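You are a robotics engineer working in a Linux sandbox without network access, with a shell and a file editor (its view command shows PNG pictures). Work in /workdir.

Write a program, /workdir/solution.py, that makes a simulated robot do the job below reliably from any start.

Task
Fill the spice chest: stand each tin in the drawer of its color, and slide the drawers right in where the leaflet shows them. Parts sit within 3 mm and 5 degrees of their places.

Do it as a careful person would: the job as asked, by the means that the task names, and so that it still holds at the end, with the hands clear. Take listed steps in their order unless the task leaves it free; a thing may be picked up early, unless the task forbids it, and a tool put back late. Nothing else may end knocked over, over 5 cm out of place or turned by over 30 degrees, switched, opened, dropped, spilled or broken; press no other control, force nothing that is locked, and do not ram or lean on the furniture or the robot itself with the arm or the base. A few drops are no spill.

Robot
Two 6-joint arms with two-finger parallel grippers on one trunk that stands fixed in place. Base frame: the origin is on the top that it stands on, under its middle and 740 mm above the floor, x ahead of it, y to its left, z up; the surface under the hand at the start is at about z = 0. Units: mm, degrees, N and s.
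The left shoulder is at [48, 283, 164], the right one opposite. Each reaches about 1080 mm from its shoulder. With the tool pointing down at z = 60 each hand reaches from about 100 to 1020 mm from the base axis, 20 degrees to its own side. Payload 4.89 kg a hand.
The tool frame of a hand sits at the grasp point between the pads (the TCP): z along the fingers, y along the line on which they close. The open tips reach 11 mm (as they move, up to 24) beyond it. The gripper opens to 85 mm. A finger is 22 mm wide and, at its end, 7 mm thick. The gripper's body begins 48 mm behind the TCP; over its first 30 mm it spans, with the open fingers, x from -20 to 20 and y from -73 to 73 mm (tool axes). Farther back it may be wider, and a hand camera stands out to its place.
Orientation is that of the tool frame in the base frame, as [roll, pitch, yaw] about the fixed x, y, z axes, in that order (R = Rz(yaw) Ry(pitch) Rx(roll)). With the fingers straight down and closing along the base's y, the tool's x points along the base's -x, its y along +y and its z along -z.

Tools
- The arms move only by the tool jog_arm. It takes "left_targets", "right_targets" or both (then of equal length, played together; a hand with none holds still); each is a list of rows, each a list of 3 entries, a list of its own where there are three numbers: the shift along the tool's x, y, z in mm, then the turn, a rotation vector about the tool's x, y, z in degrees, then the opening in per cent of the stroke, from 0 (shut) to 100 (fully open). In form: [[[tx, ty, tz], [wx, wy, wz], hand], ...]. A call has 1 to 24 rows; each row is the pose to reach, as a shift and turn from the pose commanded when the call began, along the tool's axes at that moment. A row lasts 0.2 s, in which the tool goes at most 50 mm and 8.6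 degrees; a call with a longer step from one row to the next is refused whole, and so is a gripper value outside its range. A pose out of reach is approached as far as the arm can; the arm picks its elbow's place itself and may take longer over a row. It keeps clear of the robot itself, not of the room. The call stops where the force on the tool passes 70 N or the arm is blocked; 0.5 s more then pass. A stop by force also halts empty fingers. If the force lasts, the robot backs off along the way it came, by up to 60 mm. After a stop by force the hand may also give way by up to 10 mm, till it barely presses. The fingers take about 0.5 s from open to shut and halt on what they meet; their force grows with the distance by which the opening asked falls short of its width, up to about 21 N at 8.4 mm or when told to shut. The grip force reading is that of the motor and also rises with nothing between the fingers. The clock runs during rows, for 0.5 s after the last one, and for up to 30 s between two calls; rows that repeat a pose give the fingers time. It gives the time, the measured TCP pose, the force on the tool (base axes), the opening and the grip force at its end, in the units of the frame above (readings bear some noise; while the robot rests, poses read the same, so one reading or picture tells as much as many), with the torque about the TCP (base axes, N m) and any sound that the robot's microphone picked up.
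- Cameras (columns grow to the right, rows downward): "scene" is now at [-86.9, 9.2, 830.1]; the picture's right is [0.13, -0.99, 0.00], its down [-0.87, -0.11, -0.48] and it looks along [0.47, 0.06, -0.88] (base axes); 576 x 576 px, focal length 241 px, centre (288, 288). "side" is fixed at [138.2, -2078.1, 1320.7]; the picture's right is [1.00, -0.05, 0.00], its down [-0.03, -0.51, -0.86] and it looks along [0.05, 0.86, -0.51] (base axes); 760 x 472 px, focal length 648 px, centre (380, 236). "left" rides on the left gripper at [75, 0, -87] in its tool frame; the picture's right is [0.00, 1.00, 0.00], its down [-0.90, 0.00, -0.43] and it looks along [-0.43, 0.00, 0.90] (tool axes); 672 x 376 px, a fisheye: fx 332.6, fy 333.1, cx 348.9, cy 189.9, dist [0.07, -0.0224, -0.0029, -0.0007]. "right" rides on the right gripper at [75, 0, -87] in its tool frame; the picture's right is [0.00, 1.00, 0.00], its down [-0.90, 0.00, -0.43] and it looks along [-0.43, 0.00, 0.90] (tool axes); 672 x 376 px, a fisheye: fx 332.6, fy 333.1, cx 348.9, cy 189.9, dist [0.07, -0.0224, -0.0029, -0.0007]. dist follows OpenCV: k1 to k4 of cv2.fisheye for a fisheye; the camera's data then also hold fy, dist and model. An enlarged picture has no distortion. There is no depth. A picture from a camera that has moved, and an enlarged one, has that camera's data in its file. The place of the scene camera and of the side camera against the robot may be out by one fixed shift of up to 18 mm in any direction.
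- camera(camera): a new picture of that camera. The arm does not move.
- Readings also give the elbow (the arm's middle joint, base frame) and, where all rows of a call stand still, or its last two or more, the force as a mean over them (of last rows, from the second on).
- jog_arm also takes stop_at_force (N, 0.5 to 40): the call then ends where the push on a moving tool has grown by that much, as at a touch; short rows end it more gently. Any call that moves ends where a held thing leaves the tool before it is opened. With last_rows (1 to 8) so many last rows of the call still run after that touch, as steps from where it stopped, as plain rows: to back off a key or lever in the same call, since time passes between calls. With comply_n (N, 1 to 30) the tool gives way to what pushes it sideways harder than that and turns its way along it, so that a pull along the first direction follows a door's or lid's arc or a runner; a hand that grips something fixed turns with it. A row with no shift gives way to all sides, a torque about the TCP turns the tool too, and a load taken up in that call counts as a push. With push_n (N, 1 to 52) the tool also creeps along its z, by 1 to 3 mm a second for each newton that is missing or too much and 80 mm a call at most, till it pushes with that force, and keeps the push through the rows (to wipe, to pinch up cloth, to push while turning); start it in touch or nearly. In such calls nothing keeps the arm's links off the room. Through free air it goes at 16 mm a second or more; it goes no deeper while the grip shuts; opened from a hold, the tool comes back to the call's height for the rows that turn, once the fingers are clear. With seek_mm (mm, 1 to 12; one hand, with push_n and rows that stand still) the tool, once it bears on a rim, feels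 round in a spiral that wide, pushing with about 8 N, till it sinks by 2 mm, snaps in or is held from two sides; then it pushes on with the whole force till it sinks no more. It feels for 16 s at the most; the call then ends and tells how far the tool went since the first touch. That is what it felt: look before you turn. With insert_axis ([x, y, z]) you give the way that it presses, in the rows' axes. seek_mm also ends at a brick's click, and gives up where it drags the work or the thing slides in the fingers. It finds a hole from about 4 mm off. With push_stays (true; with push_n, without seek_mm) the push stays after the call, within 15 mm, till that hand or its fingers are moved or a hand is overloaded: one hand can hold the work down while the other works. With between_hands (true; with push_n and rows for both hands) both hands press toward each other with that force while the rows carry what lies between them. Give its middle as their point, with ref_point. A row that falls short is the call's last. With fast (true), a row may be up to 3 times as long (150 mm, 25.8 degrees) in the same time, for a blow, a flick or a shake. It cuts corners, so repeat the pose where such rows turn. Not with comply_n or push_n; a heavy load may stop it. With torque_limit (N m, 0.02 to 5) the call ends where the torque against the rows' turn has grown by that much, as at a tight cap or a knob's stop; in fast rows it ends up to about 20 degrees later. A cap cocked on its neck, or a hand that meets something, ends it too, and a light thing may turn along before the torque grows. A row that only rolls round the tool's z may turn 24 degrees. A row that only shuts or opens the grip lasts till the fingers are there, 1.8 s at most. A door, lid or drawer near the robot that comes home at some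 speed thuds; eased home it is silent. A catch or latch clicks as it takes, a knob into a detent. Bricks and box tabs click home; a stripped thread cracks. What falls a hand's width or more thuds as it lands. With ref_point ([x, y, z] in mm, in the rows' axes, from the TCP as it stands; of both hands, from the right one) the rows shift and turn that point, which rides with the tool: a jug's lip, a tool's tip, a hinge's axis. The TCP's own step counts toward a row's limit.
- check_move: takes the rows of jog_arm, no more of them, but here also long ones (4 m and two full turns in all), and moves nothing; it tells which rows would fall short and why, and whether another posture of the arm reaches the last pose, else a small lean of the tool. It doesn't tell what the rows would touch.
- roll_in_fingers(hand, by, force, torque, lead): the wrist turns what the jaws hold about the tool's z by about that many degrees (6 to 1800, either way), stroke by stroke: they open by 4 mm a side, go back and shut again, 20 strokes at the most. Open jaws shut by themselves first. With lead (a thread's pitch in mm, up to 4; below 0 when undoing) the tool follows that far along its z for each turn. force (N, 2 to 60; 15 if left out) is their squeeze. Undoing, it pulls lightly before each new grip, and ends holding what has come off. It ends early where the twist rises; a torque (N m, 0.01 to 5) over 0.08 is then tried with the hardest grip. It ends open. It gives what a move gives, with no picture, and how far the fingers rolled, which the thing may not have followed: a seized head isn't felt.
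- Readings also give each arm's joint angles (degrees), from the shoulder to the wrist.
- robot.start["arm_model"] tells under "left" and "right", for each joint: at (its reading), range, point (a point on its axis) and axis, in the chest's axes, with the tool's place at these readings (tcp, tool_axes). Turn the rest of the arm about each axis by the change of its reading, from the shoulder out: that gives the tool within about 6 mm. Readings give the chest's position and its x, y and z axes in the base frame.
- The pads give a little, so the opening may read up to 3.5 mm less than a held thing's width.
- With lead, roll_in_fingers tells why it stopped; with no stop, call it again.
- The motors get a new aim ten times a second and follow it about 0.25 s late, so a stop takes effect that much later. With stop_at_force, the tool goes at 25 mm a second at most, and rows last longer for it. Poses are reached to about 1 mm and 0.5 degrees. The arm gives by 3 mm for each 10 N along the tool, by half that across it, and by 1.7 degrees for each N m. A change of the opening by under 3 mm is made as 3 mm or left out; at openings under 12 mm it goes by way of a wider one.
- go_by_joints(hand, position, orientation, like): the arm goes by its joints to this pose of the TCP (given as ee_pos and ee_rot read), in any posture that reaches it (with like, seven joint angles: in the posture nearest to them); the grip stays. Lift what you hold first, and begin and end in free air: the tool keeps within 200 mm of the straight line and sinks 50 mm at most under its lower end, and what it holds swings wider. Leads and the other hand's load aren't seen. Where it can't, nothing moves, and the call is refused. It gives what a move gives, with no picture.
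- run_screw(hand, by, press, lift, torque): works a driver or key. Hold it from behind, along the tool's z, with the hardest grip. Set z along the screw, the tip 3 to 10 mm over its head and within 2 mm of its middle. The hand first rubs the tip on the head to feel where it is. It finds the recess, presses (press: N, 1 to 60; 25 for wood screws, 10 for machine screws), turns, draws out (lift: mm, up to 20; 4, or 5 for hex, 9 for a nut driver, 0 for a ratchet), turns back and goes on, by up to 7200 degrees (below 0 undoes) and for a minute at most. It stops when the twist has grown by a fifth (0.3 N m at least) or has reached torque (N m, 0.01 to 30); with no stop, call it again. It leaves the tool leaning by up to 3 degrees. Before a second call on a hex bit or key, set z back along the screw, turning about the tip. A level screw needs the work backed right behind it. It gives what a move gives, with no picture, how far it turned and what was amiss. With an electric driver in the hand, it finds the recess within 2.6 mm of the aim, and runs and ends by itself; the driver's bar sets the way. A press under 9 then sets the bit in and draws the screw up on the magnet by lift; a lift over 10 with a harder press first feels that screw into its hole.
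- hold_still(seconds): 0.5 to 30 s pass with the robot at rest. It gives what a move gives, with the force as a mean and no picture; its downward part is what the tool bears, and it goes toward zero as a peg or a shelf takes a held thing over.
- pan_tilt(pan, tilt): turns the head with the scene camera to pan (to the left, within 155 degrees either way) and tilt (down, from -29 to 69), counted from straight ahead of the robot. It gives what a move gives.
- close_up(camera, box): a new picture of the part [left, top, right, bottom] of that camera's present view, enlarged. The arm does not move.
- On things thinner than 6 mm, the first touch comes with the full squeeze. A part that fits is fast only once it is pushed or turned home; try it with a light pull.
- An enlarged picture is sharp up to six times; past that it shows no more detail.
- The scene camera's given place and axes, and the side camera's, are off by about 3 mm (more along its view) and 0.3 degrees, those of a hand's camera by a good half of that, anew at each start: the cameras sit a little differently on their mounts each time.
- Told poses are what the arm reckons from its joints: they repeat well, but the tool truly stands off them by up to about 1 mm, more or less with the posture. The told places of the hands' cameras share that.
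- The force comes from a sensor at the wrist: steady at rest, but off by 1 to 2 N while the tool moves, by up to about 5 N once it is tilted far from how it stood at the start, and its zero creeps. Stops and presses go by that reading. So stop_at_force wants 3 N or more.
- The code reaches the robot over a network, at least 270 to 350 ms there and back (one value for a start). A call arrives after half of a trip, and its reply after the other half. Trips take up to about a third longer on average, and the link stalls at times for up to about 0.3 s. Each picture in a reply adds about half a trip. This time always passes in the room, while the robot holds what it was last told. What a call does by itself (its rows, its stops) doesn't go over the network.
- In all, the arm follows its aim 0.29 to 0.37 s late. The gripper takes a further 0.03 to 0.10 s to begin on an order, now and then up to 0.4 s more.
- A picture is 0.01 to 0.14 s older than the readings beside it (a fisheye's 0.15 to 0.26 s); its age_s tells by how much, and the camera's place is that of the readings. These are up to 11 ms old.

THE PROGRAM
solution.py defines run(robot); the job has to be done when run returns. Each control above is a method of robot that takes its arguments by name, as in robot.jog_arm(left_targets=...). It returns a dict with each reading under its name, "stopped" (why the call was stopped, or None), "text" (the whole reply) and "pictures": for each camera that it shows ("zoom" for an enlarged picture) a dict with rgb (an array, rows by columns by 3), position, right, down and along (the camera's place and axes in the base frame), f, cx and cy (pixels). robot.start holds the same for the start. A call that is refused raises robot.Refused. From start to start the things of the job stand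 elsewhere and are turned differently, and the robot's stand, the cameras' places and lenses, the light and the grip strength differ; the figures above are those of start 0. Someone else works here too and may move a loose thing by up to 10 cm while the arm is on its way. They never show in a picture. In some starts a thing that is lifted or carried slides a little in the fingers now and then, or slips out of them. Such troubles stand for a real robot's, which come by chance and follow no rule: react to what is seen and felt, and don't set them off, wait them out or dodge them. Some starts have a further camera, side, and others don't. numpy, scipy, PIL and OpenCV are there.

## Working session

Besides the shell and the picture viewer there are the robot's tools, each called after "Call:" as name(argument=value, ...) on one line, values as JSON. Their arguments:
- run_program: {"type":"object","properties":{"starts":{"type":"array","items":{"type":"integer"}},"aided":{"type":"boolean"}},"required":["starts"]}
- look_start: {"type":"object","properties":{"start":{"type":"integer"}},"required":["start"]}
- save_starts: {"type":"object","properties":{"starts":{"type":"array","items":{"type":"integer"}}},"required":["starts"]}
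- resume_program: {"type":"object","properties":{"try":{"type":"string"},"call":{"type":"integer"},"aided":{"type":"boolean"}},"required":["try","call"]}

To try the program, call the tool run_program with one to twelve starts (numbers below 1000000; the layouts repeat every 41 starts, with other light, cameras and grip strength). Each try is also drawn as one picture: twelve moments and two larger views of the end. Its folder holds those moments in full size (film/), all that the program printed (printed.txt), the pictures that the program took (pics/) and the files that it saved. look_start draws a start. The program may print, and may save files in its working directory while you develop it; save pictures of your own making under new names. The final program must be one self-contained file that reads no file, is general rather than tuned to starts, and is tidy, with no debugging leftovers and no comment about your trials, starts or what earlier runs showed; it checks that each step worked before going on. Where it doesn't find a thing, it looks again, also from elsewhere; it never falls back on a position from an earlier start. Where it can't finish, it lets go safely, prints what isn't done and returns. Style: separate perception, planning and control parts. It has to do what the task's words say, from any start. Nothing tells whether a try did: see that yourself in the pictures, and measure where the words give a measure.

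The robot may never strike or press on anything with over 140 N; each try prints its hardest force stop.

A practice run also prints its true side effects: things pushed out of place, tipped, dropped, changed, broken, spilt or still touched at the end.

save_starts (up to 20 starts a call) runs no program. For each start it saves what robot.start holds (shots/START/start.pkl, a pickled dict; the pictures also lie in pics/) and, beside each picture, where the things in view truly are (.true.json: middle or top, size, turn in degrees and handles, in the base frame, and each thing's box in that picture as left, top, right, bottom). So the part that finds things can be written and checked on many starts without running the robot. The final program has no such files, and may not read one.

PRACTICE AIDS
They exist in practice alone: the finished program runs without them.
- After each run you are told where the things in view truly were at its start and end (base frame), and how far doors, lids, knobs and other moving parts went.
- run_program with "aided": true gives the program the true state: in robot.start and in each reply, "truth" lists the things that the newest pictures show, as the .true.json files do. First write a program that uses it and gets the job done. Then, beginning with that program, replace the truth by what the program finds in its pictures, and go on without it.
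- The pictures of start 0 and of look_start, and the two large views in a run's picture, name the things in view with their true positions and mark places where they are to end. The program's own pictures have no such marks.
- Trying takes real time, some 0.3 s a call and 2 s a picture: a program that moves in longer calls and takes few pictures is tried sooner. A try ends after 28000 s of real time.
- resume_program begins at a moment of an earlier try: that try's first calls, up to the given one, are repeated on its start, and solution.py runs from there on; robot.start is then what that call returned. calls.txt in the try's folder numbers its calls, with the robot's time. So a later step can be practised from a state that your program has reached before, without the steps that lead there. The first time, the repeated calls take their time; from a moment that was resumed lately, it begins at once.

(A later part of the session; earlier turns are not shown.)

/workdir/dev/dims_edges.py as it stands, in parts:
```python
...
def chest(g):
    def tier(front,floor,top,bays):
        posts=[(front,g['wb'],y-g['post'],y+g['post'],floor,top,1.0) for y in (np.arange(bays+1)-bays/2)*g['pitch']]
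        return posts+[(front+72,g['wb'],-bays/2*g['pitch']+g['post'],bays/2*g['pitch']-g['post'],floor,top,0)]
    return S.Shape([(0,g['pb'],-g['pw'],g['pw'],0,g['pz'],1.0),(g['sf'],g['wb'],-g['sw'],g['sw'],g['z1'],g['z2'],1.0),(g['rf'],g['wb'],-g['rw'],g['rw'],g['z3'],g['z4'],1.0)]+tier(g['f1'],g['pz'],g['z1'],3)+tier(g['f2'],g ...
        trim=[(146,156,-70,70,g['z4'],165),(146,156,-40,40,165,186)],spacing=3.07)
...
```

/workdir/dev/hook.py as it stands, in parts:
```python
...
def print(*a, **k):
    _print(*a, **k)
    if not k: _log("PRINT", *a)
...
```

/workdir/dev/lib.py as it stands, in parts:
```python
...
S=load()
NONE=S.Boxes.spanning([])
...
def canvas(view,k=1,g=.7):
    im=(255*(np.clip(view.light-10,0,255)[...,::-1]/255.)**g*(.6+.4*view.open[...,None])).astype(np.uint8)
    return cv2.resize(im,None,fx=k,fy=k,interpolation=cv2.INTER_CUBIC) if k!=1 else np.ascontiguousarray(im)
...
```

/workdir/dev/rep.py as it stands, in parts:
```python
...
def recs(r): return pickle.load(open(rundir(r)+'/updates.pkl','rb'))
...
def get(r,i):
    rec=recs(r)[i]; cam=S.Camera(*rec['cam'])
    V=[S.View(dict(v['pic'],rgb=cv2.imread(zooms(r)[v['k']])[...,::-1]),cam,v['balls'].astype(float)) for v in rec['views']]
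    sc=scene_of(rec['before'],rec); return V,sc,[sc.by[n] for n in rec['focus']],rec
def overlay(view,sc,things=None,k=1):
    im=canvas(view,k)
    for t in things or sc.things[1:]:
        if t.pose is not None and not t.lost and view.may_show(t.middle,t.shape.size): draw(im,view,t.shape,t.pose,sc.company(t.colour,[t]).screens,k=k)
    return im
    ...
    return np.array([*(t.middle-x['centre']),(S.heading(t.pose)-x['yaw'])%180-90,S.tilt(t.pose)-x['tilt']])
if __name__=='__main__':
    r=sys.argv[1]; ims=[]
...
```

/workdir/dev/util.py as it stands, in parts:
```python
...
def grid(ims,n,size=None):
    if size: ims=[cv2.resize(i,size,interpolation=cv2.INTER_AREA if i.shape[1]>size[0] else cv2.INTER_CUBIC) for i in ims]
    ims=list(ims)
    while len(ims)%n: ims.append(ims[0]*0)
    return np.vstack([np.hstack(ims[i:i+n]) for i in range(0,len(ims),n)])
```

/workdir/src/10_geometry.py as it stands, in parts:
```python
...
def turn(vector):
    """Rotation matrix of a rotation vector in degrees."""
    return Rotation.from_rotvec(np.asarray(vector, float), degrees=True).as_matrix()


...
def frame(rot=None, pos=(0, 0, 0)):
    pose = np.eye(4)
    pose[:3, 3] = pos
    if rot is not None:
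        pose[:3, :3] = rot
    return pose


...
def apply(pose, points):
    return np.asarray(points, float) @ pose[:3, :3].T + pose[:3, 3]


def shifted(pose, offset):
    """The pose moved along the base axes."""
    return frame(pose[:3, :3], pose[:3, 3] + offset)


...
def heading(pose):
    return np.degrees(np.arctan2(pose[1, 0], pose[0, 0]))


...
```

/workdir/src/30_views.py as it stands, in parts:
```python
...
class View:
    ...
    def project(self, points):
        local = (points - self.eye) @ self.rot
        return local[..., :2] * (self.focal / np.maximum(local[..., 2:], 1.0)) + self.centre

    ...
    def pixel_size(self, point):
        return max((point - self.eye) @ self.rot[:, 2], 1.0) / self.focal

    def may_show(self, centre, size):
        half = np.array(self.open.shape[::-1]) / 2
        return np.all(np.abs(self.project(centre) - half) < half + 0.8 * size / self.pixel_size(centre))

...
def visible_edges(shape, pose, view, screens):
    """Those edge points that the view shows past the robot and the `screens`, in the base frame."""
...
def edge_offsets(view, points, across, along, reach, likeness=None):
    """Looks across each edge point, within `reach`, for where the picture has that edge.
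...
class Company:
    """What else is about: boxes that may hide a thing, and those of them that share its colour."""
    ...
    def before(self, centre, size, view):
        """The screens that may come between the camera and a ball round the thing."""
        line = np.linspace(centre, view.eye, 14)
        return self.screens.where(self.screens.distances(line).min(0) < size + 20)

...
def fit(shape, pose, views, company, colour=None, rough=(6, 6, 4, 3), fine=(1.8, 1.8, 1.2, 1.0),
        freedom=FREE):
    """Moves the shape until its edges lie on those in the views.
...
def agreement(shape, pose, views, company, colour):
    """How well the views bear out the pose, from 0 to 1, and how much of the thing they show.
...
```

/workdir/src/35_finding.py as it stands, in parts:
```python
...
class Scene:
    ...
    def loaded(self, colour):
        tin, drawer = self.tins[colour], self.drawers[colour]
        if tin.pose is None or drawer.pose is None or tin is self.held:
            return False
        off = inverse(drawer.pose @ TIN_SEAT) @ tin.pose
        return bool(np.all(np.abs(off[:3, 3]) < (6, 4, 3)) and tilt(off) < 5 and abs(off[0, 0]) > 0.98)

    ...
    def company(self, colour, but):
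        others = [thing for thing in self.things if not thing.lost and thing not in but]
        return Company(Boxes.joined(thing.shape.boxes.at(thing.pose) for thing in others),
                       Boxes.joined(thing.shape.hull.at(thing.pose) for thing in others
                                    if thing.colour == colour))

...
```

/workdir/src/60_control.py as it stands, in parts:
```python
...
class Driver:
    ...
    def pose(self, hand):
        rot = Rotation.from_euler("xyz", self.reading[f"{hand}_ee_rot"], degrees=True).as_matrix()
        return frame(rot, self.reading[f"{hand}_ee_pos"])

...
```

View /tmp/o.png

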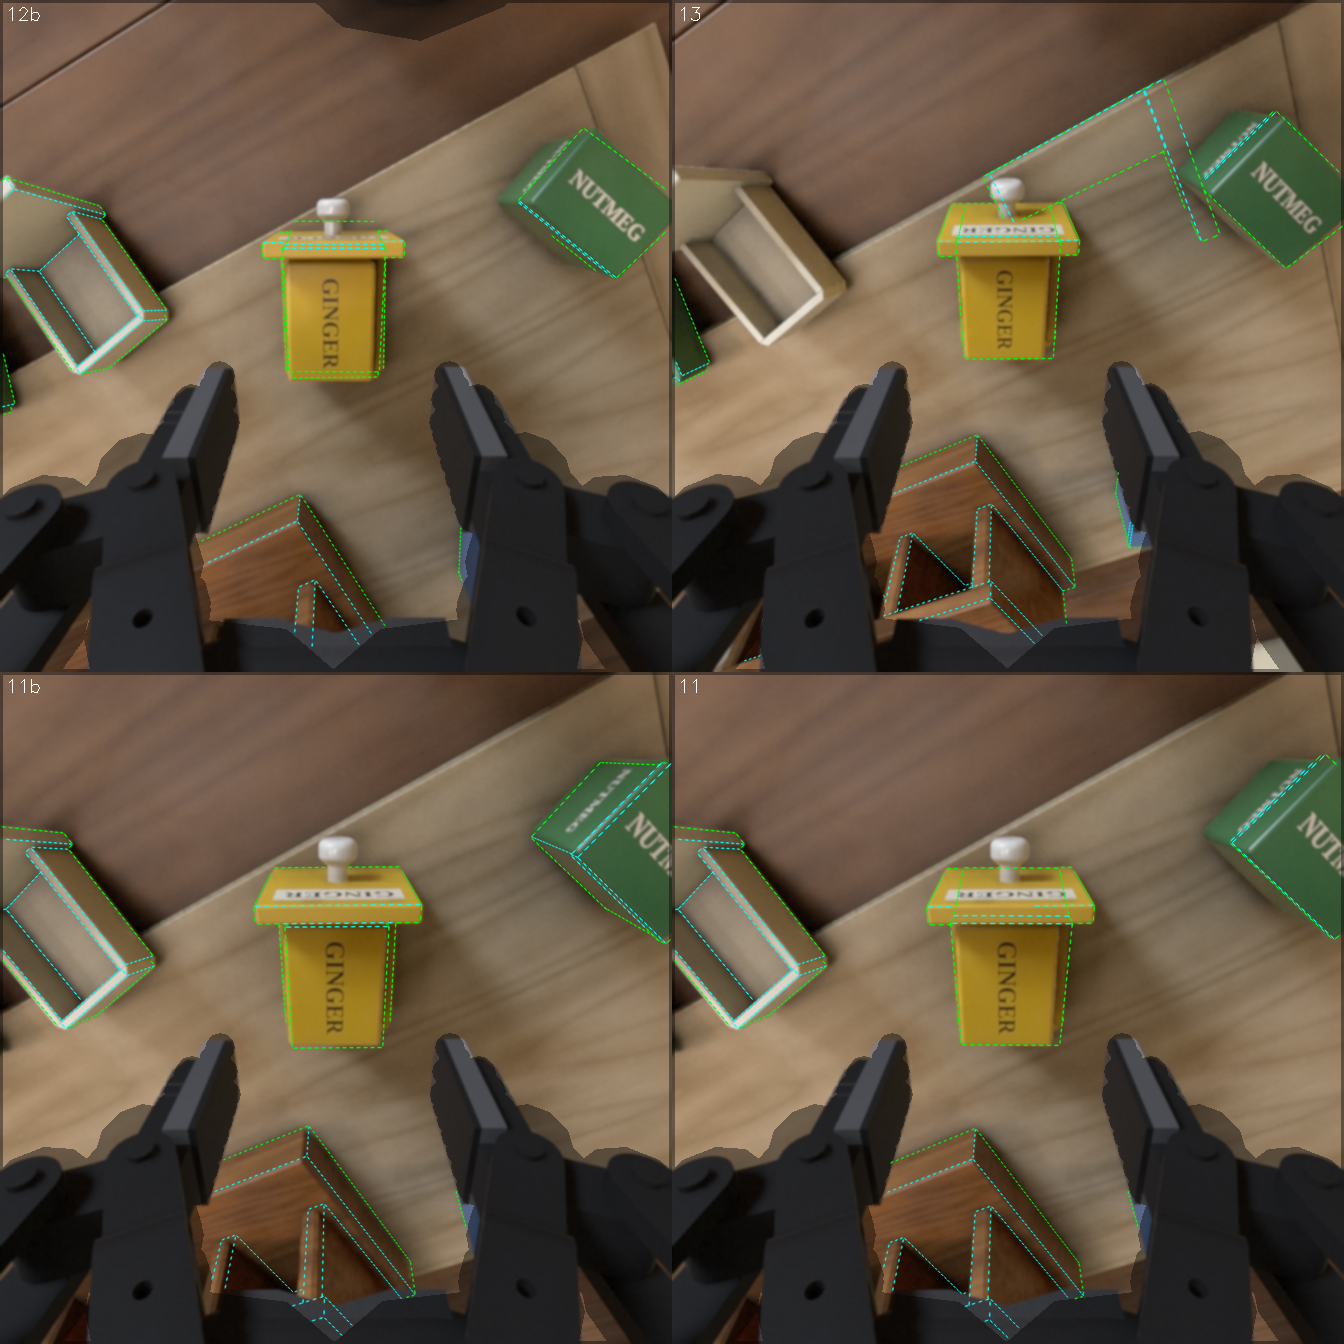

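```bash
cd /workdir; sleep 2; python3 - <<'E'
import sys; sys.path.insert(0,'/workdir/dev')
from rep import *
ims=[]
for i in (38,43):
    V,sc,f,rec=get('010',i); sc.chest.pose=S.frame(pos=(331,100,14)); sc.chest.lost=False
    ims.append(overlay(V[0],sc,[sc.chest]))
cv2.imwrite('/tmp/o2.png',grid(ims,2))
E
```

```text
(no output)
```

View /tmp/o2.png

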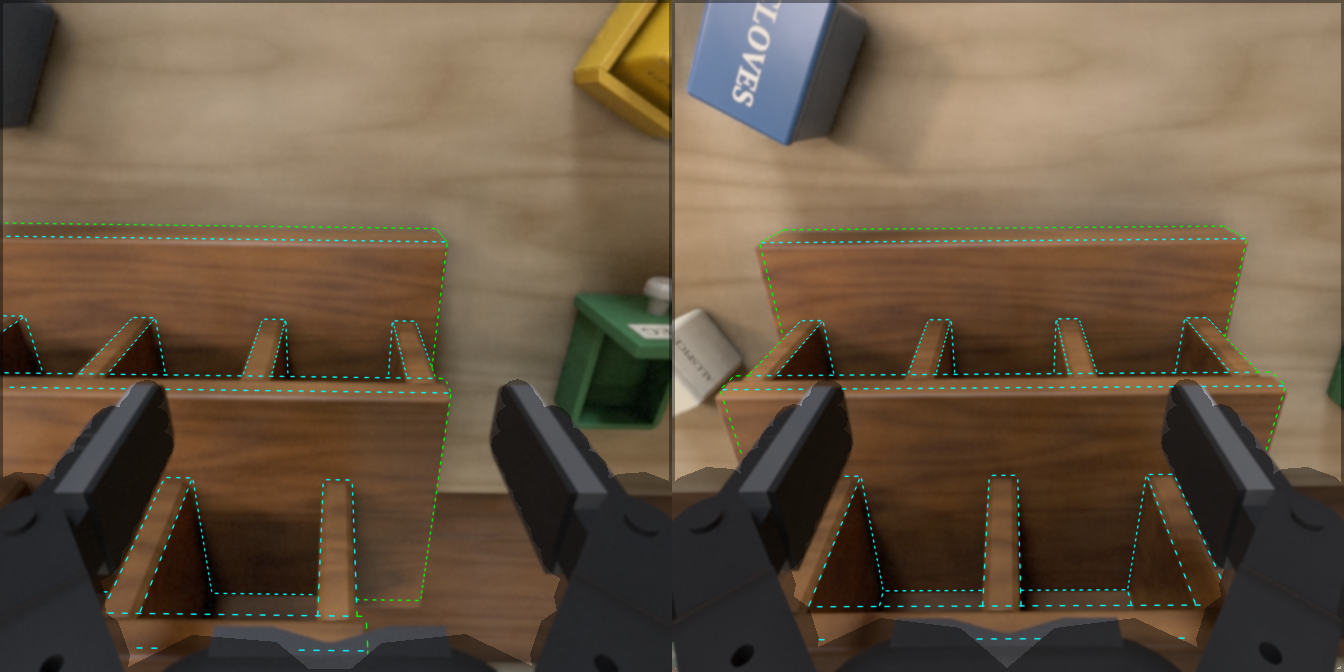

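```bash
cd /workdir; cat > dev/stat1.py <<'E'
from rep import *
from collections import defaultdict
def true_scene(sc,rec):
    "flat things at their true places"
    ok=[]
    for t in sc.things[1:]:
        x=rec['truth'].get(t.name)
        if x and x['tilt']<=1:
            R=S.turn((x['yaw']+90)*S.Z); t.pose=S.frame(R,np.array(x['centre'])-R@t.shape.middle); t.lost=False
            if t.shape is S.DRAWER: t.pose[2,3]-=.5
            ok.append(t)
    return ok
def parts(shape,pose,views,company,colour):
    view=views[0]; centre=S.apply(pose,shape.middle)
    points,across,along,outline=S.visible_edges(shape,pose,view,company.before(centre,shape.size,view))
    if outline.sum()<8: return None
    pixel=view.pixel_size(centre); offsets,clear=S.edge_offsets(view,points,across,along,1.5)
    e=np.mean(np.sqrt(clear)*np.exp(-.5*(offsets/(.5+.5*pixel))**2)); q,sh=S.agreement(shape,pose,views,company,colour)
    return e,(q-.6*e)/.4,sh,q
if __name__=='__main__':
  D=defaultdict(list); W=defaultdict(list)
  for r in sys.argv[1:]:
   for i,rec in enumerate(recs(r)):
    if len(rec['views'])>1 or not rec['truth']: continue
    V,sc,f,rec=get(r,i)
    for t in true_scene(sc,rec):
        if not V[0].may_show(t.middle,t.shape.size): continue
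        co=sc.company(t.colour,[t]); p=S.fit(t.shape,t.pose,V,co,rough=(),fine=(2.2,1.6,1.2,1),freedom=S.ON_ITS_BASE)
        a=parts(t.shape,p,V,co,t.colour)
        if a and a[2]>.3:
            k=t.name+('*' if t.shape is S.TIN and sc.loaded(t.colour) else '')
            D[k].append(a+(np.linalg.norm((p-t.pose)[:3,3]),))
            p=S.fit(t.shape,S.shifted(t.pose,(9,-12,0)),V,co,rough=(),fine=(2.2,1.6,1.2,1),freedom=S.ON_ITS_BASE); b=parts(t.shape,p,V,co,t.colour)
            if b: W[k].append(b)
  for k in sorted(D):
    v=np.array(D[k]); w=np.array(W[k]); f=lambda c:np.percentile(c,[0,20,50]).round(2)
    print(f'{k:14}',len(v),'edge',f(v[:,0]),'col',f(v[:,1]),'shown',f(v[:,2]),'q',f(v[:,3]),'d',v[:,4].max().round(1),'| wrong edge',np.percentile(w[:,0],[50,100]).round(2),'q',w[:,3].max().round(2))
E
cd dev; python3 stat1.py 010
```

```text
blue drawer    14 edge [0.68 0.79 0.86] col [0.27 0.52 0.69] shown [0.34 0.39 0.52] q [0.66 0.73 0.79] d 2.2 | wrong edge [0.36 0.44] q 0.35
blue tin       27 edge [0.66 0.74 0.79] col [0.01 0.54 0.87] shown [0.37 0.51 1.05] q [0.47 0.7  0.8 ] d 2.7 | wrong edge [0.36 0.54] q 0.44
chest          17 edge [0.51 0.54 0.58] col [0.03 0.42 0.53] shown [0.31 0.33 0.39] q [0.36 0.48 0.56] d 5.1 | wrong edge [0.43 0.53] q 0.49
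cream drawer   6 edge [0.84 0.85 0.87] col [0.29 0.31 0.41] shown [0.31 0.39 0.56] q [0.63 0.66 0.68] d 1.6 | wrong edge [0.38 0.42] q 0.39
cream tin      16 edge [0.64 0.67 0.81] col [0.23 0.7  0.84] shown [0.41 0.65 0.81] q [0.49 0.74 0.82] d 3.7 | wrong edge [0.42 0.59] q 0.61
green drawer   20 edge [0.74 0.84 0.88] col [0.92 0.98 0.99] shown [0.34 0.58 0.68] q [0.81 0.9  0.92] d 2.6 | wrong edge [0.35 0.45] q 0.32
green tin      17 edge [0.69 0.73 0.75] col [0.37 0.74 0.83] shown [0.32 0.7  1.03] q [0.68 0.74 0.77] d 5.0 | wrong edge [0.38 0.48] q 0.38
green tin*     5 edge [0.72 0.72 0.74] col [0.77 0.79 0.8 ] shown [0.75 0.76 0.78] q [0.75 0.75 0.79] d 0.9 | wrong edge [0.28 0.34] q 0.36
red drawer     21 edge [0.76 0.79 0.85] col [0.78 0.97 1.  ] shown [0.33 0.41 0.68] q [0.8  0.86 0.9 ] d 1.8 | wrong edge [0.41 0.51] q 0.46
red tin        4 edge [0.8 0.8 0.8] col [0.97 0.98 0.98] shown [0.72 0.72 0.9 ] q [0.87 0.87 0.88] d 1.2 | wrong edge [0.44 0.5 ] q 0.49
red tin*       12 edge [0.61 0.76 0.82] col [0.79 0.9  0.96] shown [0.33 0.49 0.75] q [0.75 0.83 0.85] d 7.6 | wrong edge [0.45 0.68] q 0.67
yellow drawer  17 edge [0.59 0.78 0.88] col [0.79 0.94 0.97] shown [0.31 0.45 0.69] q [0.68 0.85 0.91] d 5.2 | wrong edge [0.38 0.47] q 0.39
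yellow tin     7 edge [0.77 0.82 0.86] col [0.85 0.89 0.95] shown [0.37 0.43 0.67] q [0.82 0.83 0.91] d 1.6 | wrong edge [0.32 0.44] q 0.48
yellow tin*    9 edge [0.71 0.77 0.85] col [0.82 0.89 0.93] shown [0.62 0.75 0.78] q [0.77 0.84 0.88] d 2.3 | wrong edge [0.39 0.54] q 0.61
```

```bash
cd /workdir/dev; cat > /tmp/t.py <<'E'
import sys; sys.path.insert(0,'/workdir/dev')
from rep import *
ims=[]
for i in (38,43):
    V,sc,f,rec=get('010',i); v=V[0]; T=S.frame(pos=(331,100,14))
    p=S.fit(S.CHEST,T,V,S.Company(),rough=(),fine=(2.2,1.6,1.2,1),freedom=S.ON_ITS_BASE); print((p-T)[:3,3],S.heading(p))
    pts,ac,al,ol=S.visible_edges(S.CHEST,p,v,NONE); off,cl=S.edge_offsets(v,pts,ac,al,1.5)
    im=canvas(v,2,.55)
    for q,o,c in zip(v.project(pts),off,cl):
        col=(0,255,0) if abs(o)<.6 else (0,0,255) if o>0 else (255,80,0)
        cv2.circle(im,tuple(((q+.5)*2).astype(int)),1+int(c>.35),col,-1)
    ims.append(im[420:1300,:] if i==43 else im[420:1000])
cv2.imwrite('/tmp/o2.png',np.vstack(ims))
E
python3 /tmp/t.py
```

```text
[ 1.2  -0.11  0.  ] -0.3153752899418063
[ 1.18 -0.44  0.  ] 0.10339741268142234
```

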